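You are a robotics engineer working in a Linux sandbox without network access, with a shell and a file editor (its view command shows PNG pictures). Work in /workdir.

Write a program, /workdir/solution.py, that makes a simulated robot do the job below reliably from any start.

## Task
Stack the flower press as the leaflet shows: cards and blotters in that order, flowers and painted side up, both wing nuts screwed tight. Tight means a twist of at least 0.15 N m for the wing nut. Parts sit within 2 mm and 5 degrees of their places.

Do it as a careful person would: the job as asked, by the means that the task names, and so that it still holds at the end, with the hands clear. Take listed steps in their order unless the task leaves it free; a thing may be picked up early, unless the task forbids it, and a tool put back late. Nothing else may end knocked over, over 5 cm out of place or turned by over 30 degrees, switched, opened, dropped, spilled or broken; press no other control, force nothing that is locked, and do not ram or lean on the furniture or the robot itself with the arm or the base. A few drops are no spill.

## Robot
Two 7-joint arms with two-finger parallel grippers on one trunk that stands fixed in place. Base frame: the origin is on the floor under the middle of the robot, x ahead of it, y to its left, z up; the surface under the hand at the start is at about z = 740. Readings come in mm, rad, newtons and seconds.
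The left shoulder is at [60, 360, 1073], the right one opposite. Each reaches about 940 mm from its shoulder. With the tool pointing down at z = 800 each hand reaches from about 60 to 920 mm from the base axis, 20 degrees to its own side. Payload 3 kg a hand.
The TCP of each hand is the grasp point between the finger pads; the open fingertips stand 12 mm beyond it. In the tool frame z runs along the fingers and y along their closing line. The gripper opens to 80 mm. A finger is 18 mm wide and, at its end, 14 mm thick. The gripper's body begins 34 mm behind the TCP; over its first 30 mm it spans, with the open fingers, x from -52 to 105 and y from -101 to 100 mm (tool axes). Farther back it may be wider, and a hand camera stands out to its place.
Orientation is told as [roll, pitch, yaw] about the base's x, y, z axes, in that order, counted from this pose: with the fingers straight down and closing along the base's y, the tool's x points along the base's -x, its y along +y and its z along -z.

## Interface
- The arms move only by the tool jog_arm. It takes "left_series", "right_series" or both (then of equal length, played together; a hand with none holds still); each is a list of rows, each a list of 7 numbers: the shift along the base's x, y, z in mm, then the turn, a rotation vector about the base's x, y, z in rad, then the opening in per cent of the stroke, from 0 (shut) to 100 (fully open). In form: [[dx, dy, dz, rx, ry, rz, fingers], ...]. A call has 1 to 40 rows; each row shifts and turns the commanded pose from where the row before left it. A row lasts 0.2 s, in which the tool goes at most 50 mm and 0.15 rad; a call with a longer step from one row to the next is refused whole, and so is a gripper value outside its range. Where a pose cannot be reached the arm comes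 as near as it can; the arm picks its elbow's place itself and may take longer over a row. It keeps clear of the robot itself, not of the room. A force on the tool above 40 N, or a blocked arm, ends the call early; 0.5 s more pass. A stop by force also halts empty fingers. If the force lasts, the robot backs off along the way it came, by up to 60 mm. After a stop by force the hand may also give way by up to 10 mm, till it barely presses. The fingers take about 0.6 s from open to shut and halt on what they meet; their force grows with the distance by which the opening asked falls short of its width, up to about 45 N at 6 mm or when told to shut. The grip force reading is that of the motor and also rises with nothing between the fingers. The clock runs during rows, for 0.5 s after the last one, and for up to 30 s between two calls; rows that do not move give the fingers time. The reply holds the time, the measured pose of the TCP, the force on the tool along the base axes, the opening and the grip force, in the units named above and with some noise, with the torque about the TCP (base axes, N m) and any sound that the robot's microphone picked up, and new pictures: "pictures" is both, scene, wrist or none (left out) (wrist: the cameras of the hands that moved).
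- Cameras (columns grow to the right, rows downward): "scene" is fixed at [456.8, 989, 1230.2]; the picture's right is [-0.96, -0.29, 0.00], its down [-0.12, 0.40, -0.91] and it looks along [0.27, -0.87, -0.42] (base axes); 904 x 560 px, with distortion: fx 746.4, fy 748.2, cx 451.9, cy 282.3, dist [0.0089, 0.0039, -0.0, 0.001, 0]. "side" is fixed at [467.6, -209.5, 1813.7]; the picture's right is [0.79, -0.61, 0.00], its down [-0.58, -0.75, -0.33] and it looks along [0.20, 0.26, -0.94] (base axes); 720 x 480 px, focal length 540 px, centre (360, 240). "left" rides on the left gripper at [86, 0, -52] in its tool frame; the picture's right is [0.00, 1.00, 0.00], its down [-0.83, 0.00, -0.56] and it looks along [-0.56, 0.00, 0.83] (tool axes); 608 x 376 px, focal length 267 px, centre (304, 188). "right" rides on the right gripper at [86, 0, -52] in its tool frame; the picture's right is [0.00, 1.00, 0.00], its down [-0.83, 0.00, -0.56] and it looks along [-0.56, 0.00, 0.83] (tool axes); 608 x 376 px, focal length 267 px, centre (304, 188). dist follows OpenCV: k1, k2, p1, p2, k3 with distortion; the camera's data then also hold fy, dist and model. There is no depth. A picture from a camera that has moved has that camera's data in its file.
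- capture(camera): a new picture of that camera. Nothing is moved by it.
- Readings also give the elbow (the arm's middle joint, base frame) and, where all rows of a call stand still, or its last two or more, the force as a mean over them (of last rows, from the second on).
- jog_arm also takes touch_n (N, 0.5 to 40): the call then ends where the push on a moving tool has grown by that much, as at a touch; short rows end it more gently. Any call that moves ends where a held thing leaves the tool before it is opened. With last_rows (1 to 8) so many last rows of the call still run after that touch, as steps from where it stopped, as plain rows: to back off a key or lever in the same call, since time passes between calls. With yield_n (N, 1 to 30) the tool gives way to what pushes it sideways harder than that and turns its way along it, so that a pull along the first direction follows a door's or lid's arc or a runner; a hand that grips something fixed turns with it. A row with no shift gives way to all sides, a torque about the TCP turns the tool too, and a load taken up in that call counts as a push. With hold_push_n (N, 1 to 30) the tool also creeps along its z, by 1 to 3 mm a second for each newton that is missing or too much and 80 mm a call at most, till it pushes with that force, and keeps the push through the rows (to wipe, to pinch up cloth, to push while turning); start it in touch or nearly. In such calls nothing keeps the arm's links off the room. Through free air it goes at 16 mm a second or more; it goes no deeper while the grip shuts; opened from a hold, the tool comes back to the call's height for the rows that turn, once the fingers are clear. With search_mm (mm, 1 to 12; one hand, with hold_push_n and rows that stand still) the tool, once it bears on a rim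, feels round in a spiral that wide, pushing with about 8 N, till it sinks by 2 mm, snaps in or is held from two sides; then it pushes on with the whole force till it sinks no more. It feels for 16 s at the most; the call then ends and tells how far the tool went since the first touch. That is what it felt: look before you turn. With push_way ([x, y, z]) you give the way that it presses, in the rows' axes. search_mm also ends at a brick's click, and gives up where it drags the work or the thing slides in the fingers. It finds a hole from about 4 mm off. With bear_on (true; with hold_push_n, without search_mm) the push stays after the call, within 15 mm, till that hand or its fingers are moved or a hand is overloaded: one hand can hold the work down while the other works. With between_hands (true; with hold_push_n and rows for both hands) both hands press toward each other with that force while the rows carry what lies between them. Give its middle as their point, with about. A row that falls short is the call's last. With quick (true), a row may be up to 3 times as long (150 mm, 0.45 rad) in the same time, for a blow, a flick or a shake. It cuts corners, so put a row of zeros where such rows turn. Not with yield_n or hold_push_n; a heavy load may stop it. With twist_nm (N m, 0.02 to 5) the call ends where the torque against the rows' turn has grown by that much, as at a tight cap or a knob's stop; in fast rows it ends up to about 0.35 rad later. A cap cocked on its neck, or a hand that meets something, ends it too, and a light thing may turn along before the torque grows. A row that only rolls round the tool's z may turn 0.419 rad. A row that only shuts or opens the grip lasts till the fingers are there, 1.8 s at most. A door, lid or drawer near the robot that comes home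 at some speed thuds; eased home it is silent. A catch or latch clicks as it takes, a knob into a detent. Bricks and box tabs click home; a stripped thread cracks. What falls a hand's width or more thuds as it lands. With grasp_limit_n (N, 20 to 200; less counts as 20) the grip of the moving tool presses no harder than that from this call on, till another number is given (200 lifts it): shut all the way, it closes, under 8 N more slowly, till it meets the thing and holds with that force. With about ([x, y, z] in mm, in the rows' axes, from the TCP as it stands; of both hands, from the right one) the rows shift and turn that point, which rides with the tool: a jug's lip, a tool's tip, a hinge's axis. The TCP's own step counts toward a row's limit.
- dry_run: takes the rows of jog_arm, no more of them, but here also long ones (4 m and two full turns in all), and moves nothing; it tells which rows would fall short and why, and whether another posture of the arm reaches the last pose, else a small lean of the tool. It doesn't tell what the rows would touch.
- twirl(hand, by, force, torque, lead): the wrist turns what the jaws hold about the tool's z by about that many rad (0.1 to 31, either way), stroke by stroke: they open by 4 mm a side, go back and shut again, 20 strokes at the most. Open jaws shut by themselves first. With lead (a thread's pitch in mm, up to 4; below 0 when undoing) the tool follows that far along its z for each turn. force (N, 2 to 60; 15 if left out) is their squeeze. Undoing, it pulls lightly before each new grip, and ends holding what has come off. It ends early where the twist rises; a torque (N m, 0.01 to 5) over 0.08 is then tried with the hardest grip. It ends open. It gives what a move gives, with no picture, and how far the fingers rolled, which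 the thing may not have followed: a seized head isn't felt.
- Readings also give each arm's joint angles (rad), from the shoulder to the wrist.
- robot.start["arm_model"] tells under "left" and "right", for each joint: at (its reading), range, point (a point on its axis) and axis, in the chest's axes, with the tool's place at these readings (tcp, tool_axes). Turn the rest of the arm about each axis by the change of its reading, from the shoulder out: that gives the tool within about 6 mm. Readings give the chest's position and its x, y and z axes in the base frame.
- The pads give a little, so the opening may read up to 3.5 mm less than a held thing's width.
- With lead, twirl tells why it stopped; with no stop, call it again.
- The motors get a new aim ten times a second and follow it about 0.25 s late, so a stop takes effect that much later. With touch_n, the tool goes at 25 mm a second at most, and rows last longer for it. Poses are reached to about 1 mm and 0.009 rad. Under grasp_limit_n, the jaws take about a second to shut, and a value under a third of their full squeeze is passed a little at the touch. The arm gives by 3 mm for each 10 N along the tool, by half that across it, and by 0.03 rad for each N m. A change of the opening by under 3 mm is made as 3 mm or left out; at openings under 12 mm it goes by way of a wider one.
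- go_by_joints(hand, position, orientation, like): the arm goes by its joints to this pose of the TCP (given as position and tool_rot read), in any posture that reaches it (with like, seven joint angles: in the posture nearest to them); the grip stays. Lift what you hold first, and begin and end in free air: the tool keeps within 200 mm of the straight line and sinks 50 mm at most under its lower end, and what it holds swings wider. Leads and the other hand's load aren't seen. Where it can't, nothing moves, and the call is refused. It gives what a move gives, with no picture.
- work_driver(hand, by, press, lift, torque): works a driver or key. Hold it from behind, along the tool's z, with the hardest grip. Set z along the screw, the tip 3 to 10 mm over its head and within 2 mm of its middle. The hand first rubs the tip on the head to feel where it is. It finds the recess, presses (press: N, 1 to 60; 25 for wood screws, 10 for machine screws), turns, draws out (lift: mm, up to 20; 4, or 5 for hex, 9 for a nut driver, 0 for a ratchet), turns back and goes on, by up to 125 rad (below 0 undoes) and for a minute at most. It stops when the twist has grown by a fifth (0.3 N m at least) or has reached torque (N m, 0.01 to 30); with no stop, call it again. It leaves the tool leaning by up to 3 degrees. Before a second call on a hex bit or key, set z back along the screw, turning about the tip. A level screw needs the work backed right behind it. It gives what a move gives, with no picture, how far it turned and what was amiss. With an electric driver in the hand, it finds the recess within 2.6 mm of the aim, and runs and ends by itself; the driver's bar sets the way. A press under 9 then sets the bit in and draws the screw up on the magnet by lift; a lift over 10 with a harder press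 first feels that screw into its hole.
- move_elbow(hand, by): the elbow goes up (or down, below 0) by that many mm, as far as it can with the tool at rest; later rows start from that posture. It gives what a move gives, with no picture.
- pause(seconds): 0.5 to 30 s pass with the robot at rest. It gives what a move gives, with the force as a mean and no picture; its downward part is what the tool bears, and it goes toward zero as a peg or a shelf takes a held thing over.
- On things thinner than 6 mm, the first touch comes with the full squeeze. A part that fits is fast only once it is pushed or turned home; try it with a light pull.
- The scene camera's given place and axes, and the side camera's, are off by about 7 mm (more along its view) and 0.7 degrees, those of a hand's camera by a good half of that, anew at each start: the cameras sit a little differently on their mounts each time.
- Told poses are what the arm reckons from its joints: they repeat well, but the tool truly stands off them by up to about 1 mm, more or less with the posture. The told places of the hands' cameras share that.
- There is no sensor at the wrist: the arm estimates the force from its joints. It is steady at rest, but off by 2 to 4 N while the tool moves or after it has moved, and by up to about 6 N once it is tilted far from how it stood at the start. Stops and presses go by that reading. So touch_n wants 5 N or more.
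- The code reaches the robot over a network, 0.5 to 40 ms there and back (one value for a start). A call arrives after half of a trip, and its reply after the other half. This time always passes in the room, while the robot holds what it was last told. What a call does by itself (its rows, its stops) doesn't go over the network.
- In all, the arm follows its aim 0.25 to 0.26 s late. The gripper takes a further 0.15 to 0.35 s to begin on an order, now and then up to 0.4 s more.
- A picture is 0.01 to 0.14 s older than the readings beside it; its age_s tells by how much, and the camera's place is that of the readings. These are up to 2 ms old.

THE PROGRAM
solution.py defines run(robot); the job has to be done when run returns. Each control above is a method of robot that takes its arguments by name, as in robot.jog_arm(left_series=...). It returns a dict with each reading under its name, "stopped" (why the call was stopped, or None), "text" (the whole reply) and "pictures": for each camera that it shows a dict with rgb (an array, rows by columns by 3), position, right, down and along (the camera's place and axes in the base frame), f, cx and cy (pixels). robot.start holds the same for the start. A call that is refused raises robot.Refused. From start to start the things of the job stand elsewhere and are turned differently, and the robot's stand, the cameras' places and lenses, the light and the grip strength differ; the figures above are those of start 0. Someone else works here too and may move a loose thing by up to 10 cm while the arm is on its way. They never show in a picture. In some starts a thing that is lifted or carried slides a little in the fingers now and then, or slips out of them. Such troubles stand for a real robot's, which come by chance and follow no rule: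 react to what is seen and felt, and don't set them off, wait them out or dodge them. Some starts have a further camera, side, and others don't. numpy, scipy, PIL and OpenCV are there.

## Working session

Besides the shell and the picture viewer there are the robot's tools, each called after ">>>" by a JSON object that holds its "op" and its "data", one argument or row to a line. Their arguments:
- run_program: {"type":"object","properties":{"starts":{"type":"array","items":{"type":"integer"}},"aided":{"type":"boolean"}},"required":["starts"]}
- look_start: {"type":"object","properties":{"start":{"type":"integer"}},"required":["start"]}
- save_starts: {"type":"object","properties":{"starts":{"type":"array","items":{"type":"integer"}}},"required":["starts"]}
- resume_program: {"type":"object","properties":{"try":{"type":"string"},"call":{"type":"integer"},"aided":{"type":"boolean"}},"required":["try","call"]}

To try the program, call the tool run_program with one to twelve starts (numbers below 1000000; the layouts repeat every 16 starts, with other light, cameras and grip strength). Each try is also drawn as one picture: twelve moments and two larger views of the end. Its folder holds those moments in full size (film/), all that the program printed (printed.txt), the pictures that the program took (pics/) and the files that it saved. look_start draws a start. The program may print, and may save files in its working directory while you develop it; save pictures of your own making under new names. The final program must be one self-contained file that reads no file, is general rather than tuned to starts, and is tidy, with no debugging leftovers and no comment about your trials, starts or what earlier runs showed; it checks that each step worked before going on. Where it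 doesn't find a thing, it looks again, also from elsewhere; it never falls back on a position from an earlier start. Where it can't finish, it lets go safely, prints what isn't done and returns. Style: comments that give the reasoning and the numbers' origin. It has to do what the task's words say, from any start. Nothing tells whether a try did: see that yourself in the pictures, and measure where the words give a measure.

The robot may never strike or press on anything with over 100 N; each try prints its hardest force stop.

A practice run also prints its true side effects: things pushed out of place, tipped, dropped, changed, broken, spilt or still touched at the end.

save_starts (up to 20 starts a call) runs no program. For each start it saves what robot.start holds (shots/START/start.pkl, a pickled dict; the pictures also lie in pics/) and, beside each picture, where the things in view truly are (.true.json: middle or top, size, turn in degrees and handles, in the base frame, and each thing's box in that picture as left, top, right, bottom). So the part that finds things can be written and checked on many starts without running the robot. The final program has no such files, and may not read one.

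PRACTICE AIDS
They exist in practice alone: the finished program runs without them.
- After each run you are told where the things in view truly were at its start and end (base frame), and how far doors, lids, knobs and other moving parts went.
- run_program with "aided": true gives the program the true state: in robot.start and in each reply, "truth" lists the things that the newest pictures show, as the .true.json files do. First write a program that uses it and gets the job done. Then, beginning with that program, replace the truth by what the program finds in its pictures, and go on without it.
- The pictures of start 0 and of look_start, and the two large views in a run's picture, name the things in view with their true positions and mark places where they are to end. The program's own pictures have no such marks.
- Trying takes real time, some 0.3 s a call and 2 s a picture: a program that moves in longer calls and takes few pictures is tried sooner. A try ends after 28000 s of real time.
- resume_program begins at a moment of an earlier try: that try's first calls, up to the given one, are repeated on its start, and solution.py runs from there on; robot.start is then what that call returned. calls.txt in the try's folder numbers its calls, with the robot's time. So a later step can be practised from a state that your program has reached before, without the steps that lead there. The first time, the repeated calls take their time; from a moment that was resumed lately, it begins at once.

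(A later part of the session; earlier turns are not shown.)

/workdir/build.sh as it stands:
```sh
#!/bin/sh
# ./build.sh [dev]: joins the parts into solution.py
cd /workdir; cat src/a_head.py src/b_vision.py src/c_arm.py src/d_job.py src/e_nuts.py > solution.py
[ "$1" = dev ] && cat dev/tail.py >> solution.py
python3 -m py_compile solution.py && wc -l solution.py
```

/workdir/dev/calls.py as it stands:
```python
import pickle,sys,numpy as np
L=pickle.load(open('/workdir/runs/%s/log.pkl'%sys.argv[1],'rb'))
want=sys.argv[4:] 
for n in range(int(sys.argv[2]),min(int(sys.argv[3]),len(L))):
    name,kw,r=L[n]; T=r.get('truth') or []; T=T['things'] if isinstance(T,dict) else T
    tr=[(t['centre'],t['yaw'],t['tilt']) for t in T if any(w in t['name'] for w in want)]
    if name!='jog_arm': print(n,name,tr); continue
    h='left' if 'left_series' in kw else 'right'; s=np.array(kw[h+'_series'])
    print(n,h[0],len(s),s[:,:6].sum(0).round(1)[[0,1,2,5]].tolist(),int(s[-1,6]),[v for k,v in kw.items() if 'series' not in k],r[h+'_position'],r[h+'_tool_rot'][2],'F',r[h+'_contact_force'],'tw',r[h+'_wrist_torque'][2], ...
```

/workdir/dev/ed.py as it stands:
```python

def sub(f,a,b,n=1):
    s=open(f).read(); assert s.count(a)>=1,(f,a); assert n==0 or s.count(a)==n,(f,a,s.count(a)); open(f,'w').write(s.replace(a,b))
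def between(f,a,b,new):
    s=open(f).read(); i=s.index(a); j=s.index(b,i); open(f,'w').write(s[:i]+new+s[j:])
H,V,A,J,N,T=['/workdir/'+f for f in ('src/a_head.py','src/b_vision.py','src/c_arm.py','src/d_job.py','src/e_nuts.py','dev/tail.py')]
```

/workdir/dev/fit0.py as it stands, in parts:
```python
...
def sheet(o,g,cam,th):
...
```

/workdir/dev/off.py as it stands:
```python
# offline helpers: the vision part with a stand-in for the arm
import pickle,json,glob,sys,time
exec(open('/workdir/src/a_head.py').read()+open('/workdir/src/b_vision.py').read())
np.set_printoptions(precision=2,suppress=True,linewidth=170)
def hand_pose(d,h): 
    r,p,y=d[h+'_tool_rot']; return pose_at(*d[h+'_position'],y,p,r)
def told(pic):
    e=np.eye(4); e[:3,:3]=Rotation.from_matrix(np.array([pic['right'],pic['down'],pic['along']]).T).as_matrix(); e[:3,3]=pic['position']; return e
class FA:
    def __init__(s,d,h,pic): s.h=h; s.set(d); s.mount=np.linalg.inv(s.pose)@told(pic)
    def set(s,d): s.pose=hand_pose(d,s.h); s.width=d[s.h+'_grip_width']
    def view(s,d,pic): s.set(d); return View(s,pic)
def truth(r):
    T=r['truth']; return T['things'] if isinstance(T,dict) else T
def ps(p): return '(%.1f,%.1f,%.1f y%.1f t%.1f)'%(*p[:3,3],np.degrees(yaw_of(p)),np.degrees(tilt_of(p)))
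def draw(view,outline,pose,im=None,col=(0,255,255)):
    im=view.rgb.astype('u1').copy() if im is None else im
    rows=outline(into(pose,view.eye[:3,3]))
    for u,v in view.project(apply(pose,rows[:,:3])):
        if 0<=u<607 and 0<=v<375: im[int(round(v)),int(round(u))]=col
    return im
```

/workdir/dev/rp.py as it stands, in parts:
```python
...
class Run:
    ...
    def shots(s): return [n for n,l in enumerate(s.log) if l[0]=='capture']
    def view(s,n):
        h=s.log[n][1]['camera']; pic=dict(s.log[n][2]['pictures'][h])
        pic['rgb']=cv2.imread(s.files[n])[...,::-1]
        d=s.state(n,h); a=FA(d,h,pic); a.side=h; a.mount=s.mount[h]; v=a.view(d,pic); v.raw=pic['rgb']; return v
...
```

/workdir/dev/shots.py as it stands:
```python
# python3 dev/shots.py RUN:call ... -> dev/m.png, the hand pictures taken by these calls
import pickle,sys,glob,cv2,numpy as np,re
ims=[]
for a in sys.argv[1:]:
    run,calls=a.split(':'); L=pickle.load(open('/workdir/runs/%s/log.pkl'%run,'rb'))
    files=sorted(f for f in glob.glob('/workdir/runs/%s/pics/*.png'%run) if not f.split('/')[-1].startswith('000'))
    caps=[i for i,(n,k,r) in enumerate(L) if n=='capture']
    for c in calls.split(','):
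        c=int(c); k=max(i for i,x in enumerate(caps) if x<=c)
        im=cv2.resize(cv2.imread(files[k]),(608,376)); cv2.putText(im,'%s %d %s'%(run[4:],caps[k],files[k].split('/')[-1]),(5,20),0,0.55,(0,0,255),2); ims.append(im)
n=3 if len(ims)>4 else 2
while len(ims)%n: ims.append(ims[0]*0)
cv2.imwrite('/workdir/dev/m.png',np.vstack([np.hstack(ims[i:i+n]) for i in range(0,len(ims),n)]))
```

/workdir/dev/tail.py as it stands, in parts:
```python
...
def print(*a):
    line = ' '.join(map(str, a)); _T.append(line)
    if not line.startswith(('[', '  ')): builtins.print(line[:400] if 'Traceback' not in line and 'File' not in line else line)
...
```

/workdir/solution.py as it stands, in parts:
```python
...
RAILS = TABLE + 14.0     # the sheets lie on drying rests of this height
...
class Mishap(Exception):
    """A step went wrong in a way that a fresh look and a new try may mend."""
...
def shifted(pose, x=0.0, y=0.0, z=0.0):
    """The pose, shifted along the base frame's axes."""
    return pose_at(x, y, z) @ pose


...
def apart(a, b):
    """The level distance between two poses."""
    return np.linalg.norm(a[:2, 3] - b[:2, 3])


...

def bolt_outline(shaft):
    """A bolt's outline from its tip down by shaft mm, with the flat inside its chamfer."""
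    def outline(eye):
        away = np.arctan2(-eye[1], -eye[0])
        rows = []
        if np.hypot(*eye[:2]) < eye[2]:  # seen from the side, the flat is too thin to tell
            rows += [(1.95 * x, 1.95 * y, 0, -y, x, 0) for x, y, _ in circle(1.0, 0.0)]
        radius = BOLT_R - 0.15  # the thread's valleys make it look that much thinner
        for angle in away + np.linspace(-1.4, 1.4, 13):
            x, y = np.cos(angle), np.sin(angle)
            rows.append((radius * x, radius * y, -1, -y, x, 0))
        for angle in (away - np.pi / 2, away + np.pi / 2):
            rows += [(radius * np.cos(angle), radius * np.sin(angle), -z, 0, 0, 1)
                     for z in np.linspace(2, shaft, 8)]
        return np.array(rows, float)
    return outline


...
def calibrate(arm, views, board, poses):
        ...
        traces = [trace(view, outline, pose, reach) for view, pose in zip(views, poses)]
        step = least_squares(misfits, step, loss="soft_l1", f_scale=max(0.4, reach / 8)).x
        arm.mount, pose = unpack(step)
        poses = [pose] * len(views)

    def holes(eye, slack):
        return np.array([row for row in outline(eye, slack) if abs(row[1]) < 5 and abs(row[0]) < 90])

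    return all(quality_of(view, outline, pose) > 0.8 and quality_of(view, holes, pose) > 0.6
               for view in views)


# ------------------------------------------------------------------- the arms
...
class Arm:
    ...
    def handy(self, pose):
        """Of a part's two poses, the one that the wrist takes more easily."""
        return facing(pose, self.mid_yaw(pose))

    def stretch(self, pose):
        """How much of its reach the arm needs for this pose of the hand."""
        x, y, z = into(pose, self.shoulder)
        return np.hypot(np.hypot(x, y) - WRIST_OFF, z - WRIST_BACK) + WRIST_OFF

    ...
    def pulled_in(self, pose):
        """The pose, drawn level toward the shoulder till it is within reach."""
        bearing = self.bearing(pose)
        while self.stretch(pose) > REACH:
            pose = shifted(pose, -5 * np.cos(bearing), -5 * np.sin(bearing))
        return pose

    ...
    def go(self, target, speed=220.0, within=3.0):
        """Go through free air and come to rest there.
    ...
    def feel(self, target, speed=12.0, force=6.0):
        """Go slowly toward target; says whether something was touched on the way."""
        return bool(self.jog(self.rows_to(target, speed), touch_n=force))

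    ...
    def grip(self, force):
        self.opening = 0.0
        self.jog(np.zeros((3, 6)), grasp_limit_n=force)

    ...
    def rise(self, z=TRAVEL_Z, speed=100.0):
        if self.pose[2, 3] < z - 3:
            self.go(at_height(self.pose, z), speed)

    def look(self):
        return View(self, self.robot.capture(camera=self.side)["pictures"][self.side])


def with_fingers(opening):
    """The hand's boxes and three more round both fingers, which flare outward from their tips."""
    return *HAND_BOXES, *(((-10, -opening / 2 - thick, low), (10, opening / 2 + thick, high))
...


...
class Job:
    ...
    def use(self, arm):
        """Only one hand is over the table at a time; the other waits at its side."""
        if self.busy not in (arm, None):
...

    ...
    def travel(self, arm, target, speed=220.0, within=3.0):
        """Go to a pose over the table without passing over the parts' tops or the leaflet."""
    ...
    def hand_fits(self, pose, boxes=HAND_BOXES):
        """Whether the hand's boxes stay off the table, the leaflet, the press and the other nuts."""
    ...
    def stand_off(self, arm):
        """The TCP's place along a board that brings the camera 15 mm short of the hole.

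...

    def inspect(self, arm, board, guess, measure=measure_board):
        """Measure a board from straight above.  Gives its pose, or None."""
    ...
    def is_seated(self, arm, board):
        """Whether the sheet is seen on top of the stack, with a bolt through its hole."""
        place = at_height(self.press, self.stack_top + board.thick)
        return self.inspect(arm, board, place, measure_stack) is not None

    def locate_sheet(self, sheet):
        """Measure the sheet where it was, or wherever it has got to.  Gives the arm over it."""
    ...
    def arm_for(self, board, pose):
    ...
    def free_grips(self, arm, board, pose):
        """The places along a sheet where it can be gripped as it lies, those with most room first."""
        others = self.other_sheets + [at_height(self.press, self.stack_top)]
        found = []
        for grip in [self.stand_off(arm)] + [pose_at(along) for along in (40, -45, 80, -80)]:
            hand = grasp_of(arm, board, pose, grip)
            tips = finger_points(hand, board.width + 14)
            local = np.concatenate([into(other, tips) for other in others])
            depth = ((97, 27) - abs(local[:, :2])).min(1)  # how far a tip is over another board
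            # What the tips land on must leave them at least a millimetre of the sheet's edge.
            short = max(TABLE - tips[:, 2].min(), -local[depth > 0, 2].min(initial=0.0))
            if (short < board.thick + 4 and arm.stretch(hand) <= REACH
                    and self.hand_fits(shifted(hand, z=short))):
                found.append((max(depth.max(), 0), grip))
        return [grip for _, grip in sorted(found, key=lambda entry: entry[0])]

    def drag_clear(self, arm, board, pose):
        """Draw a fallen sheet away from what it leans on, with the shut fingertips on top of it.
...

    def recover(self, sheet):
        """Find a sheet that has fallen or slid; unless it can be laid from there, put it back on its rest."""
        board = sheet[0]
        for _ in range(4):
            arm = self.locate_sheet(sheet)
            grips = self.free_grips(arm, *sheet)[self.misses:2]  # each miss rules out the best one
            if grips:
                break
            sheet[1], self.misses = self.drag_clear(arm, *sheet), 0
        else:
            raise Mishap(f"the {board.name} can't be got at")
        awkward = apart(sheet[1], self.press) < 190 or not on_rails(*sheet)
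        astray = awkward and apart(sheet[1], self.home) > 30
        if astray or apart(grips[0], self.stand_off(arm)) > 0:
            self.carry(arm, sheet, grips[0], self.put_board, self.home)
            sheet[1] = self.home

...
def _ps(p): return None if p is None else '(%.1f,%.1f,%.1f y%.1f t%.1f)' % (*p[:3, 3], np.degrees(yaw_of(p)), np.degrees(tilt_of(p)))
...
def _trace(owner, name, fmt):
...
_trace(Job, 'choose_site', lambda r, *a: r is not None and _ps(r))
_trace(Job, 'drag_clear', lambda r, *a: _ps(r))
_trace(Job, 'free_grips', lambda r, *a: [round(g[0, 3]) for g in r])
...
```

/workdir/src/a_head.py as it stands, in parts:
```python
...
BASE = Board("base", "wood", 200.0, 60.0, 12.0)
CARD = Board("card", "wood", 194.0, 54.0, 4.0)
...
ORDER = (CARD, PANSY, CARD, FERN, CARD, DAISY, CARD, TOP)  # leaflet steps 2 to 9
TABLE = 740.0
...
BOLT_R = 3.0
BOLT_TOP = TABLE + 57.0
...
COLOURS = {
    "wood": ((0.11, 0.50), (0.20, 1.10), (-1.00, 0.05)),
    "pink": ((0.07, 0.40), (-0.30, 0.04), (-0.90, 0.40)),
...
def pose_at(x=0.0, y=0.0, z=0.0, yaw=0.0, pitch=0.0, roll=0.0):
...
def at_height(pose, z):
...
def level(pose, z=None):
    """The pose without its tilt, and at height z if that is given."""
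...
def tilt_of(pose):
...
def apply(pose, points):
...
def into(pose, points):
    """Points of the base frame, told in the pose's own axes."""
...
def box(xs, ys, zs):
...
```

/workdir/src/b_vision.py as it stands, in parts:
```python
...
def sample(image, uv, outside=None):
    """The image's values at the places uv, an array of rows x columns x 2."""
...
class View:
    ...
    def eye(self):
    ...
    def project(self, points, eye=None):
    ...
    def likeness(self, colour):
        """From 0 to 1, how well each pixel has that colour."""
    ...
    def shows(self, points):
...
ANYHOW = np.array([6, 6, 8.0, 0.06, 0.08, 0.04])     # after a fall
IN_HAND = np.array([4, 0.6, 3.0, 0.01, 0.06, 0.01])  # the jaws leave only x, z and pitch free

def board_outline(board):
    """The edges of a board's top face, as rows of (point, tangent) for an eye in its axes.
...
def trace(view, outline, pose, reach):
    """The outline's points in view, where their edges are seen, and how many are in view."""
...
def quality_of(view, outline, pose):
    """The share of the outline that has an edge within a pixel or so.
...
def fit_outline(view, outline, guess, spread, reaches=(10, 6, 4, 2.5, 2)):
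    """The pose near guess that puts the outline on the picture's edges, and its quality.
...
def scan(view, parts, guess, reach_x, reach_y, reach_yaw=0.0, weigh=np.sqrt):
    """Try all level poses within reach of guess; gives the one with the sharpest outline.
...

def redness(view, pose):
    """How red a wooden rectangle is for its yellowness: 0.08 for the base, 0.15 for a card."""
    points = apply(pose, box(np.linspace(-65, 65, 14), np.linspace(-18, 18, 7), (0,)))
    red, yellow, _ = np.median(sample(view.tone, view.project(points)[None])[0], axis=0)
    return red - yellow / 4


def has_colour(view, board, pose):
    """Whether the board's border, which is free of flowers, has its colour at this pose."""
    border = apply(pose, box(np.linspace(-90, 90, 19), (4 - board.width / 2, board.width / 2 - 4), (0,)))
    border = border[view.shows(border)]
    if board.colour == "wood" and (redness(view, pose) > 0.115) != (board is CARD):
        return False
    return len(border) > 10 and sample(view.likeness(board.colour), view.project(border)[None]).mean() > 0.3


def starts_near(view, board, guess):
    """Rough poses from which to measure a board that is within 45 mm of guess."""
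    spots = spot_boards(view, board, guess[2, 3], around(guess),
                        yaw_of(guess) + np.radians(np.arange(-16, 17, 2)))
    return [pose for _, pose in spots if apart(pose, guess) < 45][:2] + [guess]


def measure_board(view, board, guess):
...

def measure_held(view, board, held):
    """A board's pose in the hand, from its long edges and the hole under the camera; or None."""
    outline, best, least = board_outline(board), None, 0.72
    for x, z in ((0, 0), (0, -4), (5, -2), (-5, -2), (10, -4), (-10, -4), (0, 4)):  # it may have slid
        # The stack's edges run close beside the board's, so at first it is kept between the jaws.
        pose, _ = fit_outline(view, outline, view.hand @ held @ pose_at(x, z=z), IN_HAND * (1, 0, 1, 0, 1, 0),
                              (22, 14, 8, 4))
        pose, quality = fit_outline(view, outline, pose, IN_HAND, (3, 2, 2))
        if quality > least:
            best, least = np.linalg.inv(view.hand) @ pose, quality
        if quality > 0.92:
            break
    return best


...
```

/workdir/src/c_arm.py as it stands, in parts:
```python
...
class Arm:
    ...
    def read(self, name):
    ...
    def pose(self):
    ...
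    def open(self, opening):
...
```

View /workdir/dev/m.png

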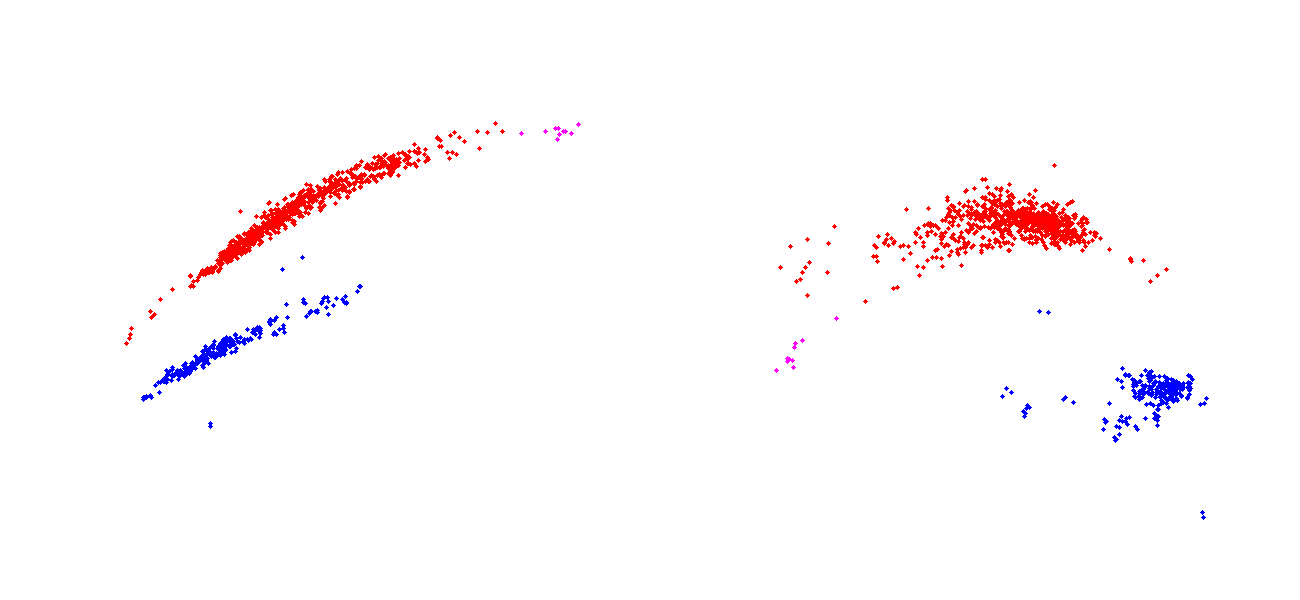

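```bash
cd /workdir && python3 - <<'E'
exec(open('/workdir/dev/ed.py').read())
between(V,'def redness(view, pose):','def starts_near','''def redness(view, pose):
    """How red a wooden rectangle is for its yellowness: 0.27 for the base, 0.34 for a card.

    Shade makes both redder and yellower, along curves that the logarithm makes level.
    """
    points = apply(pose, box(np.linspace(-65, 65, 14), np.linspace(-18, 18, 7), (0,)))
    red, yellow, _ = np.median(sample(view.tone, view.project(points)[None])[0], axis=0)
    return red - 0.1 * np.log(max(yellow, 0.2))


def has_colour(view, board, pose):
    """Whether the board's long borders, which are free of flowers, both have its colour at this pose."""
    if board.colour == "wood" and (redness(view, pose) > 0.305) != (board is CARD):
        return False
    for y in (4 - board.width / 2, board.width / 2 - 4):
        border = apply(pose, box(np.linspace(-90, 90, 19), (y,), (0,)))
        border = view.project(border[view.shows(border)])
        if len(border) < 5 or sample(view.likeness(board.colour), border[None]).mean() < 0.25:
            return False
    return True


''')
sub(H,'"wood": ((0.11, 0.50), (0.20, 1.10), (-1.00, 0.05)),','"wood": ((0.11, 0.50), (0.20, 1.20), (-1.10, 0.05)),')
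import pickle,numpy as np
R=pickle.load(open('/workdir/dev/wood.pkl','rb'))
X=np.array([r[4:] for r in R]); c=np.array([r[2]=='card' for r in R]); s=X[:,0]-0.1*np.log(np.maximum(X[:,1],.2))
print(np.percentile(s[c],[0,1,50,100]),np.percentile(s[~c],[0,50,98,100]),[(r[0],r[1]) for r,k in zip(R,s) if r[2]=='base' and k>0.29])
E
cat > dev/t_border.py <<'E'
from rp import *
import re
B={b.name:b for b in (BASE,*ORDER)}; rows=[]
for d in sorted(glob.glob('/workdir/runs/04[0-5]_start*')):
    if not os.path.exists(d+'/trace.txt'): continue
    r=Run(os.path.basename(d))
    for m in re.finditer(r'\[(\d+) t\d+\] measure_(?:stack \w+|board) ([\w ]+) \(([-\d.]+),([-\d.]+),([-\d.]+) y([-\d.]+) t([\d.]+)',open(d+'/trace.txt').read()):
        n=int(m[1]); x,y,z,yaw,t=map(float,m.groups()[2:]); b=B[m[2]]
        if t>2: continue
        v=r.view(n); p=pose_at(x,y,z,np.radians(yaw)); out=[]
        for y in (4-b.width/2,b.width/2-4):
            q=apply(p,box(np.linspace(-90,90,19),(y,),(0,))); q=v.project(q[v.shows(q)]); out.append((round(float(sample(v.likeness(b.colour),q[None]).mean()),2),len(q)))
        rows.append((min(out),max(out),min(o[1] for o in out),os.path.basename(d),n,b.name))
print(len(rows)); [print(r) for r in sorted(rows)[:10]]; print(min(r[2] for r in rows))
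E
cd dev; python3 t_border.py; for s in 5 9 2; do echo "## $s"; awk '/DROP/{p=1} p' ../runs/053_start$s/trace.txt | grep -v "measure_stack\|measure_held" | cut -c1-100 | head -24; done
```

```text
[0.32877755 0.33067301 0.34157003 0.36152357] [0.22164053 0.27307504 0.28193225 0.30598649] [('027_start16', 80), ('027_start16', 82)]
1111
((0.05, 19), (1.0, 19), 19, '043_start125', 35, 'base')
((0.05, 19), (1.0, 19), 19, '043_start125', 39, 'base')
((0.07, 19), (1.0, 19), 19, '043_start125', 33, 'base')
((0.4, 19), (1.0, 19), 19, '041_start109', 39, 'base')
((0.41, 19), (0.75, 19), 19, '041_start110', 115, 'fern blotter')
((0.41, 19), (0.85, 19), 19, '042_start116', 54, 'base')
((0.41, 19), (0.85, 19), 19, '045_start116', 54, 'base')
((0.41, 19), (1.0, 19), 19, '041_start109', 35, 'base')
((0.48, 19), (1.0, 19), 19, '041_start109', 427, 'top board')
((0.52, 19), (1.0, 19), 19, '041_start109', 33, 'base')
11
## 5
DROP 117 4 fern  d-20 at [3.0, -42.0] z756 yaw 1 tilt 32
Trying again to lay the fern blotter: slip.
[131 t210] measure_board fern blotter (670.1,140.2,758.2 y-95.0 t29.0)
[133 t212] measure_board fern blotter (670.6,140.1,758.0 y-95.0 t28.6)
[133 t212] free_grips []
[141 t230] drag_clear (720.6,140.1,743.0 y-95.0 t0.0)
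[143 t231] measure_board fern blotter (694.5,137.9,742.8 y-95.2 t0.2)
[145 t232] measure_board fern blotter (694.3,138.0,743.1 y-95.2 t0.1)
[145 t232] free_grips []
[152 t249] drag_clear (742.6,150.9,743.0 y-95.2 t0.0)
[154 t250] measure_board fern blotter (730.6,146.3,743.0 y-92.8 t0.1)
[156 t251] measure_board fern blotter (730.6,146.3,743.3 y-92.8 t0.0)
[156 t251] free_grips [-10, 40, 80]
Trying again to lay the fern blotter: the fingers missed the fern blotter.
[163 t263] measure_board fern blotter (728.6,146.9,743.2 y-91.8 t0.0)
[163 t263] free_grips [-10, 40, 80]
[178 t290] measure_board fern blotter (612.3,-79.9,756.7 y81.4 t0.1)
[195 t311] STEP lay the card
[200 t321] measure_board card (710.3,487.0,757.8 y-91.6 t0.4)
DROP 208 5 card d-3 at [14.0, 9.0] z789 yaw -0 tilt 56
Trying again to lay the card: slip.
[221 t350] measure_board card None
[225 t358] measure_board card (605.7,92.5,762.2 y-99.6 t54.4)
[227 t361] measure_board card (616.5,153.8,789.2 y-96.1 t55.7)
## 9
DROP 205 7 card d-20 at [-8.0, -42.0] z761 yaw -1 tilt 46
Trying again to lay the card: slip.
[218 t338] measure_board card (631.9,99.5,761.9 y-160.9 t45.9)
[220 t344] measure_board card (631.6,99.8,761.9 y19.3 t45.8)
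[220 t344] free_grips []
[227 t358] drag_clear (644.6,51.5,744.0 y19.3 t0.0)
[229 t362] measure_board card (636.3,88.5,766.6 y-161.6 t28.2)
[231 t368] measure_board card (633.4,89.8,762.0 y18.5 t26.4)
[231 t368] free_grips [-80, -8, -45]
Trying again to lay the card: the fingers missed the card.
[241 t384] measure_board card (592.8,73.6,781.5 y20.1 t2.0)
[243 t390] measure_board card None
[247 t399] measure_board card (637.9,80.5,743.6 y19.5 t0.2)
[247 t399] free_grips []
[254 t417] drag_clear (602.5,45.2,744.0 y19.5 t0.0)
[256 t419] measure_board card (605.1,46.9,743.3 y-160.2 t0.2)
[256 t419] free_grips [-45, 80, -80]
[269 t443] measure_board card (783.9,350.2,758.3 y-92.8 t0.3)
[283 t462] STEP lay the top board
Trying again to lay the top board: the press is not to be seen.
Trying again to lay the top board: the press is not to be seen.
Trying again to lay the top board: the press is not to be seen.
TROUBLE could not lay the top board
END t=535 calls=345
## 2
DROP 169 5 card d26 at [-13.0, 37.0] z759 yaw -0 tilt 41
Trying again to lay the card: slip.
[182 t275] measure_board card None
[186 t282] measure_board card (694.4,121.5,746.6 y15.0 t38.5)
[188 t284] measure_board card (660.0,113.5,759.7 y10.9 t40.6)
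[190 t287] measure_board card (658.4,113.0,761.1 y10.9 t40.7)
[190 t287] free_grips []
[198 t302] drag_clear (658.4,163.0,744.0 y10.9 t0.0)
[200 t303] measure_board card (658.6,139.5,744.1 y11.2 t0.1)
[202 t304] measure_board card (658.6,139.3,744.0 y11.2 t0.1)
[202 t304] free_grips []
[210 t319] drag_clear (701.9,164.3,744.0 y11.2 t0.0)
[212 t320] measure_board card (698.8,161.0,744.1 y11.1 t0.1)
[212 t320] free_grips [-45]
Trying again to lay the card: the fingers missed the card.
[219 t332] measure_board card (699.2,160.9,743.5 y11.2 t0.1)
[219 t332] free_grips [-45]
[227 t348] drag_clear (650.9,173.8,744.0 y11.2 t0.0)
[229 t350] measure_board card (656.0,171.0,744.7 y11.1 t0.5)
[229 t350] free_grips [-8]
[242 t373] measure_board card (685.0,394.0,757.7 y-83.9 t0.2)
[258 t394] STEP lay the daisy blotter
[263 t404] measure_board daisy blotter (604.5,-120.0,757.1 y77.7 t0.0)
DROP 270 6 daisy d-0 at [-16.0, -0.0] z798 yaw -1 tilt 0
```

```bash
cd /workdir && python3 - <<'E'
exec(open('/workdir/dev/ed.py').read())
between(V,'def has_colour','def starts_near','''def has_colour(view, board, pose):
    """Whether the board's border, which is free of flowers, has its colour at this pose."""
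    border = apply(pose, box(np.linspace(-90, 90, 19), (4 - board.width / 2, board.width / 2 - 4), (0,)))
    border = border[view.shows(border)]
    if board.colour == "wood" and (redness(view, pose) > 0.305) != (board is CARD):
        return False
    return len(border) > 10 and sample(view.likeness(board.colour), view.project(border)[None]).mean() > 0.3


''')
E
python3 dev/calls.py 053_start5 155 170 fern | cut -c1-210; echo; python3 dev/calls.py 053_start2 211 218 | cut -c1-200;  python3 dev/calls.py 053_start2 229 235 | cut -c1-200; python3 dev/shots.py 053_start5:156,163 053_start2:212,219 053_start9:229,231
```

```text
155 l 2 [-12.1, -4.7, 1.0, 0.0] 85 [] [731.7, 156.0, 835.4] -1.625 F [0.0, 1.4, -1.1] tw -0.12 w 68.0  ([731, 146, 741], -93, 0)
156 capture [([731.0, 146.0, 741.0], -93.0, 0)]
157 l 4 [-0.6, 0.0, -59.2, 0.0] 85 [] [730.9, 155.5, 776.1] -1.618 F [0.9, 1.2, -0.9] tw 0.06 w 68.0  ([731, 146, 741], -93, 0)
158 l 6 [0.2, 0.5, -23.9, -0.0] 85 [6.0] [731.2, 154.6, 771.4] -1.62 F [-0.7, -0.2, 0.2] tw -0.07 w 68.0 stopped in row 4 ( ([731, 146, 741], -93, 0)
159 l 3 [0.0, 0.0, 0.0, 0.0] 0 [20] [730.5, 156.2, 770.5] -1.616 F [-0.2, 0.3, -1.0] tw -0.17 w 0.0  ([729, 147, 741], -92, 0)
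160 l 3 [0.0, 0.0, 0.0, 0.0] 17 [] [730.5, 156.2, 770.5] -1.616 F [-0.3, 0.3, -1.0] tw -0.16 w 14.0  ([729, 147, 741], -92, 0)
161 l 5 [0.0, 0.0, 64.5, 0.0] 17 [] [730.5, 156.1, 835.0] -1.616 F [-0.5, 2.5, -1.8] tw -0.17 w 14.0  ([729, 147, 741], -92, 0)
162 l 2 [0.6, -0.1, 0.0, -0.0] 85 [] [731.3, 155.7, 835.3] -1.625 F [-0.5, 2.5, -1.5] tw -0.19 w 68.4  ([729, 147, 741], -92, 0)
163 capture [([729.0, 147.0, 741.0], -92.0, 0)]
164 l 5 [-3.9, -48.7, -59.1, 0.0] 85 [] [726.8, 106.4, 775.3] -1.6 F [-0.4, 2.3, -1.3] tw 0.03 w 68.4  ([729, 147, 741], -92, 0)
165 l 2 [0.6, 0.6, 0.9, -0.0] 85 [] [727.3, 107.6, 776.3] -1.6 F [0.2, 1.6, -2.3] tw 0.0 w 68.4  ([729, 147, 741], -92, 0)
166 l 7 [0.1, -0.6, -24.1, -0.0] 85 [6.0] [727.8, 107.7, 753.1] -1.6 F [0.7, 1.3, 1.1] tw -0.09 w 68.4  ([729, 147, 741], -92, 0)
167 l 3 [0.0, 0.0, 0.0, 0.0] 0 [20] [727.8, 107.7, 753.1] -1.6 F [0.6, 1.3, 1.0] tw -0.1 w 52.8  ([729, 147, 742], -92, 0)
168 l 7 [0.0, 0.0, 68.9, 0.0] 0 [] [727.3, 106.8, 821.9] -1.6 F [0.0, 1.2, -2.8] tw -0.23 w 52.8  ([728, 146, 810], -92, 0)
169 l 12 [-120.4, -225.6, 0.0, -0.1] 0 [] [607.3, -118.5, 821.7] -1.73 F [0.3, 1.0, -0.5] tw -0.07 w 52.8  ([613, -80, 810], -99, 0)

211 l 4 [-9.1, 0.3, 0.3, 0.3] 85 [] [693.9, 162.9, 835.2] 0.195 F [-0.6, -1.0, -2.6] tw -0.12 w 68.3  
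212 capture []
213 l 4 [-39.3, -10.5, -58.9, -0.0] 85 [] [654.4, 152.6, 776.6] 0.195 F [0.2, -1.4, 0.1] tw -0.15 w 68.3  
214 l 7 [0.2, -0.2, -24.3, -0.0] 85 [6.0] [654.6, 152.1, 764.4] 0.194 F [-1.2, 0.0, 0.2] tw -0.03 w 68.3 stopped in row 5 ( 
215 l 3 [0.0, 0.0, 0.0, 0.0] 0 [20] [654.5, 152.5, 764.6] 0.194 F [-1.3, -0.9, 0.0] tw 0.0 w 0.0  
216 l 3 [0.0, 0.0, 0.0, 0.0] 17 [] [654.5, 152.5, 764.6] 0.194 F [-1.1, -0.8, 0.1] tw 0.0 w 13.9  
217 l 5 [0.0, 0.0, 70.4, 0.0] 17 [] [654.1, 152.1, 835.5] 0.194 F [0.2, -0.4, -0.6] tw -0.1 w 13.9  
229 capture []
230 l 4 [5.3, -2.7, -58.5, 0.0] 85 [] [648.1, 169.5, 776.7] 0.201 F [1.9, -0.5, 0.2] tw -0.09 w 68.0  
231 l 7 [-0.0, -0.1, -24.3, -0.0] 85 [6.0] [648.4, 170.0, 752.4] 0.192 F [-1.0, 0.7, 2.3] tw -0.04 w 67.7  
232 l 3 [0.0, 0.0, 0.0, 0.0] 0 [20] [648.1, 169.7, 752.3] 0.192 F [-0.8, 0.5, 1.1] tw -0.06 w 53.1  
233 l 7 [0.0, 0.0, 69.7, 0.0] 0 [] [648.1, 169.5, 821.3] 0.192 F [-0.2, -0.2, 1.2] tw -0.19 w 53.1  
234 l 13 [36.1, 232.5, 0.0, -1.7] 0 [] [684.2, 402.3, 821.9] -1.466 F [-0.3, -1.2, -1.1] tw -0.07 w 53.1  
```

View /workdir/dev/m.png

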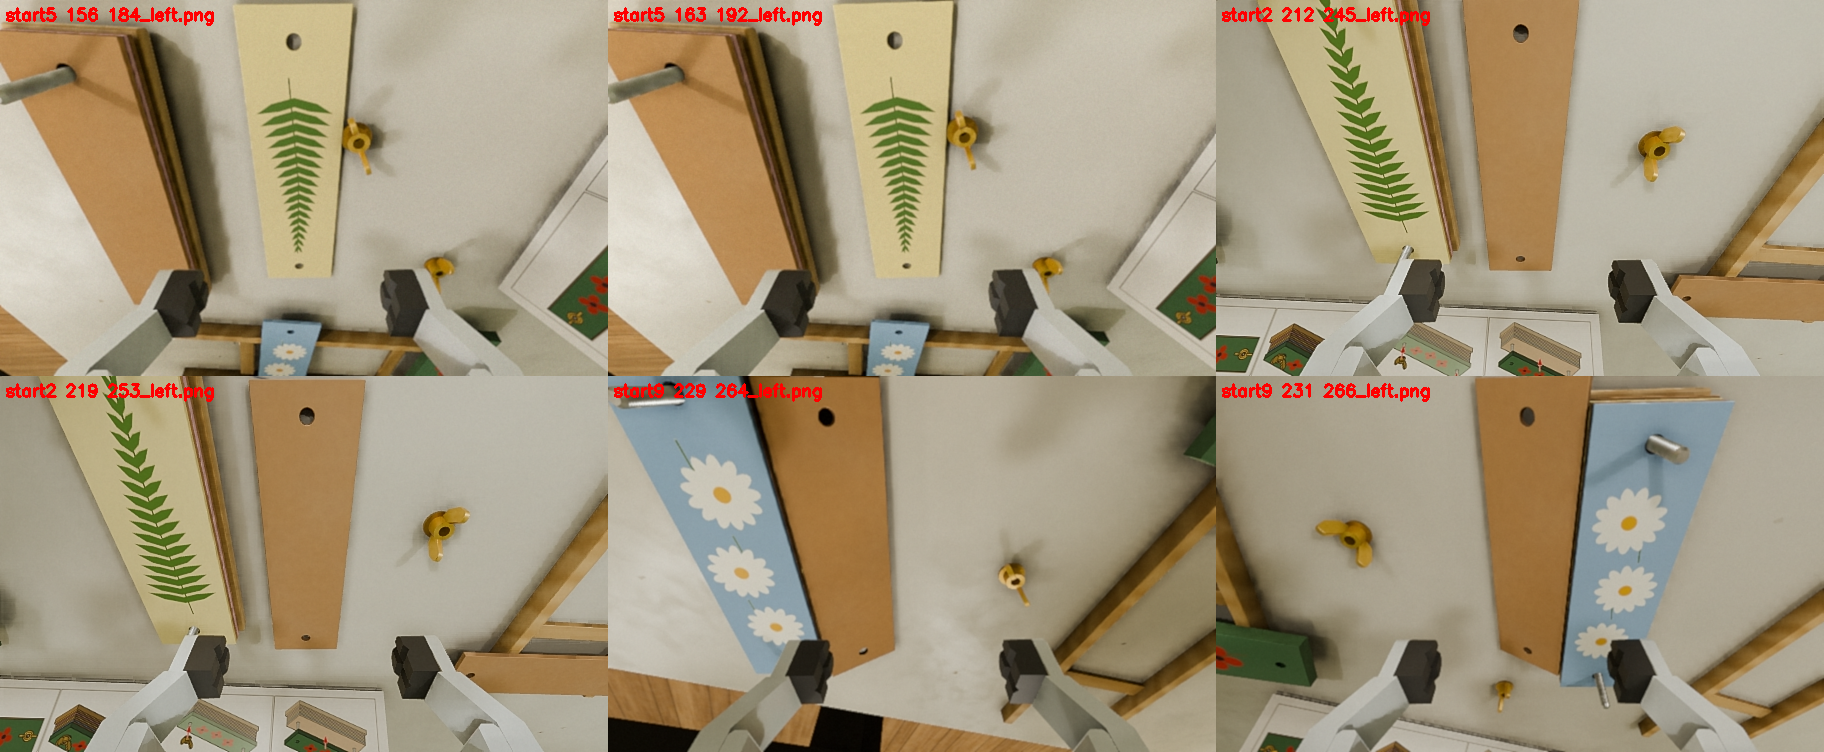

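```bash
cd /workdir && python3 - <<'E'
exec(open('/workdir/dev/ed.py').read())
sub(V,'''def measure_held(view, board, held):''','''def measure_leaning(view, board, stack):
    """The pose of a sheet that leans on the press from the eye's side, or None.

    stack is the pose of the stack's top.  The sheet stands either on the table
    against the stack's edge, or on the stack against the bolts, so its slope
    tells where its foot is.
    """
    if into(stack, view.eye[:3, 3])[1] < 0:
        stack = stack @ pose_at(yaw=np.pi)
    outline, found = board_outline(board), []
    props = ((TABLE, CARD.width / 2, stack[2, 3]), (stack[2, 3], BOLT_R, BOLT_TOP))
    for (floor, prop_y, prop_z), slope in product(props, np.radians(np.arange(20, 91, 5))):
        foot = prop_y + min((prop_z - floor) / np.tan(slope), board.width * np.cos(slope))
        pose = at_height(stack, floor) @ pose_at(y=foot, roll=-slope) @ pose_at(0, -board.width / 2, board.thick)
        for reaches in ((0, 5, 0.03), (45, 0), (0, 3, 0.03)):
            pose = scan(view, [(outline, np.zeros(3))], pose, *reaches)
        found.append(fit_outline(view, outline, pose, LEANING, (6, 4, 2.5, 2)))
    found = [(pose, quality) for pose, quality in found if quality > 0.8 and has_colour(view, board, pose)]
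    return max(found, key=lambda fit: fit[1], default=(None,))[0]


def measure_held(view, board, held):''')
sub(V,'''IN_HAND = ''','''LEANING = np.array([3, 2, 2.0, 0.02, 0.01, 0.05])    # on a long edge
IN_HAND = ''')
E
cat > dev/t_lean.py <<'E'
from rp import *
B={b.name:b for b in ORDER}
for d in sorted(glob.glob('/workdir/runs/053_start*')):
    if not os.path.exists(d+'/drops.pkl'): continue
    r=Run(os.path.basename(d))
    for D in pickle.load(open(d+'/drops.pkl','rb')):
        t=D['truth']; stack=at_height(D['press'],D['top'])
        print(os.path.basename(d),D['board'][:5],into(stack,t['centre']).round(),t['tilt'])
        for n in [n for n in r.shots() if n>D['call']][1:4]:
            v=r.view(n); t0=time.time(); p=measure_leaning(v,B[D['board']],stack)
            print('    eye',into(stack,v.eye[:3,3]).round(), p is not None and (into(stack,apply(p,(0,0,-B[D['board']].thick/2))).round(),round(np.degrees(tilt_of(p))),round(quality_of(v,board_outline(B[D['board']]),p),2)),round(time.time()-t0,1))
E
cd dev; python3 t_lean.py 2>&1 | sed 's/array//g;s/np.float64//g'
```

```text
053_start0 card [-9. 36. -6.] 44
    eye [ 55. 228. 245.] (([-9., 36., -5.]), 43, (1.0)) 5.1
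    eye [ 55.  48. 245.] (([-11.,  36.,  -5.]), 45, (1.0)) 5.0
    eye [ 98.   4. 120.] (([-10.,  36.,  -5.]), 44, (1.0)) 3.6
053_start1 card [-13. -40. -10.] 49
    eye [-74. 214. 242.] (([-0., 26., -4.]), 86, (0.84)) 5.0
    eye [-74.  34. 241.] False 5.1
    eye [ 97.  -1. 117.] (([-13., -41., -13.]), 49, (1.0)) 4.3
053_start2 card [-13.  37.  -7.] 41
    eye [-147.  117.  254.] (([-14.,  38.,  -6.]), 42, (0.97)) 4.4
    eye [-147.  -64.  254.] False 3.9
    eye [-96.  -2. 129.] False 4.5
053_start2 daisy [-16.  -0.  28.] 0
    eye [-138.  115.  241.] False 4.2
    eye [-137.  -65.  242.] False 4.0
    eye [-97.  -2. 116.] (([ -0., -37., -13.]), 75, (1.0)) 5.0
053_start2 card [-11.   0.  27.] 0
    eye [-146.  116.  247.] (([-8., 28., -7.]), 108, (0.94)) 4.2
    eye [-147.  -63.  246.] (([-21., -29.,   0.]), 96, (0.83)) 4.1
    eye [-98.  -3. 121.] False 4.3
053_start2 top b [ 15. -43. -12.] 49
    eye [-137.  115.  234.] (([-20.,   8.,  20.]), 51, (0.85)) 3.5
    eye [-138.  -64.  234.] (([ 15., -43., -11.]), 49, (1.0)) 2.4
    eye [-97.  -1. 110.] (([ 14., -42.,  -7.]), 49, (1.0)) 3.1
053_start3 fern  [-1. 39. -7.] 34
    eye [-139.  115.  239.] (([ 0., 39., -7.]), 36, (1.0)) 2.9
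    eye [-138.  -64.  240.] False 3.8
    eye [-97.  -0. 114.] False 4.1
053_start5 fern  [  3. -42.  -7.] 32
    eye [-15. 232. 248.] False 3.6
    eye [-16.  51. 247.] False 4.3
    eye [-97.  -1. 123.] (([  2., -42.,  -7.]), 32, (1.0)) 4.7
053_start5 card [14.  9. 23.] 56
    eye [-11. 237. 247.] (([14., 11., 25.]), 48, (0.98)) 4.9
    eye [-12.  57. 247.] (([15., 11., 27.]), 53, (0.89)) 4.2
    eye [ 97.  -3. 123.] False 4.6
053_start6 fern  [-12. -37.  -6.] 36
    eye [ 30. 235. 249.] False 5.3
    eye [ 29.  53. 250.] False 4.0
    eye [-98.  -1. 124.] (([-13., -38.,  -5.]), 36, (0.98)) 4.6
053_start7 card [  7.  44. -12.] 43
    eye [-140.  102.  238.] (([  8.,  43., -15.]), 43, (1.0)) 3.7
    eye [-141.  -78.  238.] False 3.0
    eye [-97.  -2. 113.] False 2.9
053_start9 card [ -8. -42. -11.] 46
    eye [-141.  139.  245.] False 2.7
    eye [-141.  -43.  246.] (([ -8., -42., -13.]), 46, (0.99)) 2.5
    eye [-97.  -2. 121.] (([ -8., -42., -12.]), 46, (1.0)) 3.3
```

```bash
cd /workdir && python3 - <<'E'
exec(open('/workdir/dev/ed.py').read())
sub(V,'''def bolt_outline(shaft):''','''def holes_outline(board):
    def outline(eye, slack):
        rows = board_outline(board)(eye, slack)
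        return rows[(abs(rows[:, 1]) < 5) & (abs(rows[:, 0]) < 90)]
    return outline


def bolt_outline(shaft):''')
between(V,'    def holes(eye, slack):','\n\n    return all(quality_of','@@')
sub(V,'''@@

    return all(quality_of(view, outline, pose) > 0.8 and quality_of(view, holes, pose) > 0.6
               for view in views)''','''    return all(quality_of(view, outline, pose) > 0.8 and quality_of(view, holes_outline(board), pose) > 0.6
               for view in views)''')
between(V,'def measure_leaning','def measure_held','''def measure_leaning(view, board, stack):
    """(quality, pose) of all fits of a sheet that leans on the press from its +y side.

    stack is the pose of the stack's top.  The sheet stands either on the table
    against the stack's edge, or on the stack against the bolts, so its slope
    tells where its foot is.  Its holes tell it from the stack's own side.
    """
    outline, half = board_outline(board), board.width / 2
    props = ((TABLE, half, stack[2, 3]), (stack[2, 3], BOLT_R, BOLT_TOP))
    for (floor, prop_y, prop_z), slope in product(props, np.radians(np.arange(20, 91, 5))):
        foot = prop_y + min((prop_z - floor) / np.tan(slope), board.width * np.cos(slope))
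        pose = at_height(stack, floor) @ pose_at(y=foot, roll=-slope) @ pose_at(0, -half, board.thick)
        for reaches in ((0, 5, 0.03), (45, 0), (0, 3, 0.03)):
            pose = scan(view, [(outline, np.zeros(3))], pose, *reaches)
        pose, quality = fit_outline(view, outline, pose, LEANING, (6, 4, 2.5, 2))
        holes = quality_of(view, holes_outline(board), pose)
        if quality > 0.85 and holes > 0.6 and has_colour(view, board, pose):
            yield quality + holes, pose


''')
sub(J,'''        """Whether the sheet is seen on top of the stack, with a bolt through its hole."""
        place = at_height(self.press, self.stack_top + board.thick)
        return self.inspect(arm, board, place, measure_stack) is not None
''','''        """Whether the sheet is seen on top of the stack, with a bolt through its hole, hiding the last one."""
        pose = self.inspect(arm, board, at_height(self.press, self.stack_top + board.thick), measure_stack)
        return pose is not None and not has_colour(arm.look(), self.stack[-1], pose)

    def find_leaning(self, arm, board):
        """Look along both sides of the press for a sheet that leans on it.  Gives its pose, or None."""
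        self.use(arm)
        arm.opening, stack, fits = 80.0, arm.handy(at_height(self.press, self.stack_top)), []
        for side in (1, -1):
            # From here the fingertips clear an upright sheet, and the camera sees its face and both holes.
            self.travel(arm, arm.pulled_in(at_height(stack, 860) @ self.stand_off(arm) @ pose_at(-35, 65 * side)))
            fits += measure_leaning(arm.look(), board, stack @ pose_at(yaw=np.arccos(side)))
        return max(fits, key=lambda fit: fit[0], default=(0, None))[1]
''')
sub(J,'''            depth = ((97, 27) - abs(local[:, :2])).min(1)  # how far a tip is over another board''','''            depth = ((100, 30) - abs(local[:, :2])).min(1)  # how far a tip is over another board''')
between(J,'    def recover(self, sheet):','        awkward = ','''    def lay_flat(self, arm, board, pose):
        """Take a sheet that stands steeply by its faces, and ease it down on its rest.

        pose has its +y downhill.  Gives where the sheet should then lie.
        """
        def pinches(sheet, slants):
            """Hand poses with the sheet's upper 12 mm between the pads, slanting to it by so much."""
            edge = sheet @ pose_at(along, -board.width / 2, -board.thick / 2, roll=np.pi / 2)
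            return (edge @ pose_at(roll=slant) @ pose_at(yaw=turn) for slant in slants for turn in turns)

        along, opening, turns = into(pose, self.press[:3, 3])[0], 26.0, (0, np.pi)
        slants = np.linspace(0, np.pi / 2 - tilt_of(pose), 6)  # from in line with the sheet to upright
        hand = next((hand for hand in pinches(pose, slants) if arm.reaches(hand, 5)
                     and self.hand_fits(hand, with_fingers(opening))), None)
        if hand is None:
            raise Mishap(f"there is no room to get at the {board.name}")
        arm.opening = opening
        self.travel(arm, at_height(hand @ pose_at(z=30), 870))
        arm.go(hand @ pose_at(z=30), 80, within=1.0)
        arm.feel(hand, speed=15)
        arm.grip(20)
        if not 0.5 < arm.width < board.thick + 12:
            raise Mishap(f"the fingers missed the {board.name}")
        arm.rise(880, 60)
        # Its foot goes where one edge is to lie.  From 65 degrees, it sinks with the opening finger.
        turns = (0,) if hand[:3, 0] @ pose[:3, 0] > 0 else (np.pi,)
        feet = [level(self.home, RAILS) @ pose_at(yaw=yaw) @ pose_at(y=board.width / 2) for yaw in (0, np.pi)]
        hands = [next(pinches(foot @ pose_at(roll=np.radians(-65)) @ pose_at(0, -board.width / 2, board.thick), (0,)))
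                 for foot in feet]
        hand = min(hands, key=lambda hand: arm.stretch(hand) + 100 * (not arm.reaches(hand)))
        self.travel(arm, at_height(hand, 880), 120)
        arm.go(shifted(hand, z=10), 80)
        arm.feel(shifted(hand, z=0.5), force=5)
        arm.open(80)
        arm.go(shifted(arm.pose, *15 * hand[:2, 2] / np.linalg.norm(hand[:2, 2])), 40)  # out from under it
        arm.rise()
        return self.home

    def recover(self, sheet):
        """Find a sheet that has fallen or slid; unless it can be laid from there, put it back on its rest."""
        board = sheet[0]
        for _ in range(5):
            arm = self.arm_for(board, self.press)
            leaning = self.find_leaning(arm, board) if apart(sheet[1], self.press) < 90 else None
            if leaning is not None and tilt_of(leaning) > 0.35:
                # Dragging would topple one that is steep, or that stands on the stack.
                steep = leaning[2, 3] > self.stack_top + 12 or tilt_of(leaning) > 1.0
                sheet[1] = (self.lay_flat if steep else self.drag_clear)(arm, board, leaning)
                continue
            arm = self.locate_sheet(sheet)
            grips = self.free_grips(arm, *sheet)[self.misses:2]  # each miss rules out the best one
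            if grips:
                break
            sheet[1], self.misses = self.drag_clear(arm, *sheet), 0
        else:
            raise Mishap(f"the {board.name} can't be got at")
''')
sub(T,"_trace(Job, 'drag_clear'","_trace(Job, 'find_leaning', lambda r, j, *a: r is not None and '%s %s' % (_ps(r), into(j.press, r[:3, 3]).round()))\n_trace(Job, 'lay_flat', lambda r, *a: _ps(r))\n_trace(Job, 'drag_clear'")
E
./build.sh dev; sed -n '/^def calibrate/,/^# ---/p' solution.py | tail -12
```

```text
1924 solution.py

    for reach in (3, 10, 6, 3, 2):
        traces = [trace(view, outline, pose, reach) for view, pose in zip(views, poses)]
        step = least_squares(misfits, step, loss="soft_l1", f_scale=max(0.4, reach / 8)).x
        arm.mount, pose = unpack(step)
        poses = [pose] * len(views)

    return all(quality_of(view, outline, pose) > 0.8 and quality_of(view, holes_outline(board), pose) > 0.6
               for view in views)


# ------------------------------------------------------------------- the arms
```

```bash
cd /workdir && python3 - <<'E'
exec(open('/workdir/dev/ed.py').read())
between(J,'    def lay_flat(self','    def recover(self','''    def lay_flat(self, arm, board, pose):
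        """Take a sheet that stands steeply by its faces, and ease it down on its rest.

        pose has its +y downhill.  Gives where the sheet should then lie.
        """
        # The TCP goes to the upper edge, midway between the bolts; the hand is
        # in line with the sheet or as much more upright as it needs to be.
        edge = pose_at(into(pose, self.press[:3, 3])[0], -board.width / 2, -board.thick / 2, roll=np.pi / 2)
        arm.opening = board.thick + 26
        for slant, turn in product(np.linspace(0, tilt_of(pose) - np.pi / 2, 6), (0, np.pi)):
            hand = pose @ edge @ pose_at(roll=slant) @ pose_at(yaw=turn)
            if arm.reaches(hand, 5) and self.hand_fits(hand, with_fingers(arm.opening)):
                break
        else:
            raise Mishap(f"there is no room to get at the {board.name}")
        self.travel(arm, at_height(hand @ pose_at(z=30), 870))
        arm.go(hand @ pose_at(z=30), 80, within=1.0)
        arm.feel(hand, speed=15)
        arm.grip(20)
        if not 0.5 < arm.width < board.thick + 12:
            raise Mishap(f"the fingers missed the {board.name}")
        arm.rise(880, 60)
        # Its foot goes where one edge is to lie.  From 65 degrees, it sinks with the opening finger.
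        standing = pose_at(y=board.width / 2, roll=np.radians(-65)) @ pose_at(0, -board.width / 2, board.thick)
        hand = min((level(self.home, RAILS) @ pose_at(yaw=yaw) @ standing @ edge @ pose_at(yaw=turn)
                    for yaw in (0, np.pi)), key=lambda hand: (not arm.reaches(hand), arm.stretch(hand)))
        self.travel(arm, at_height(hand, 880), 120)
        arm.go(shifted(hand, z=10), 80)
        arm.feel(shifted(hand, z=0.5), force=5)
        arm.open(80)
        arm.go(shifted(arm.pose, *35 * hand[:2, 2]), 40)  # out from under its edge
        arm.rise()
        return self.home

''')
sub('/workdir/dev/x8.py',"28 * f,","_D(f),")
E
./build.sh dev
```

```text
1920 solution.py
```

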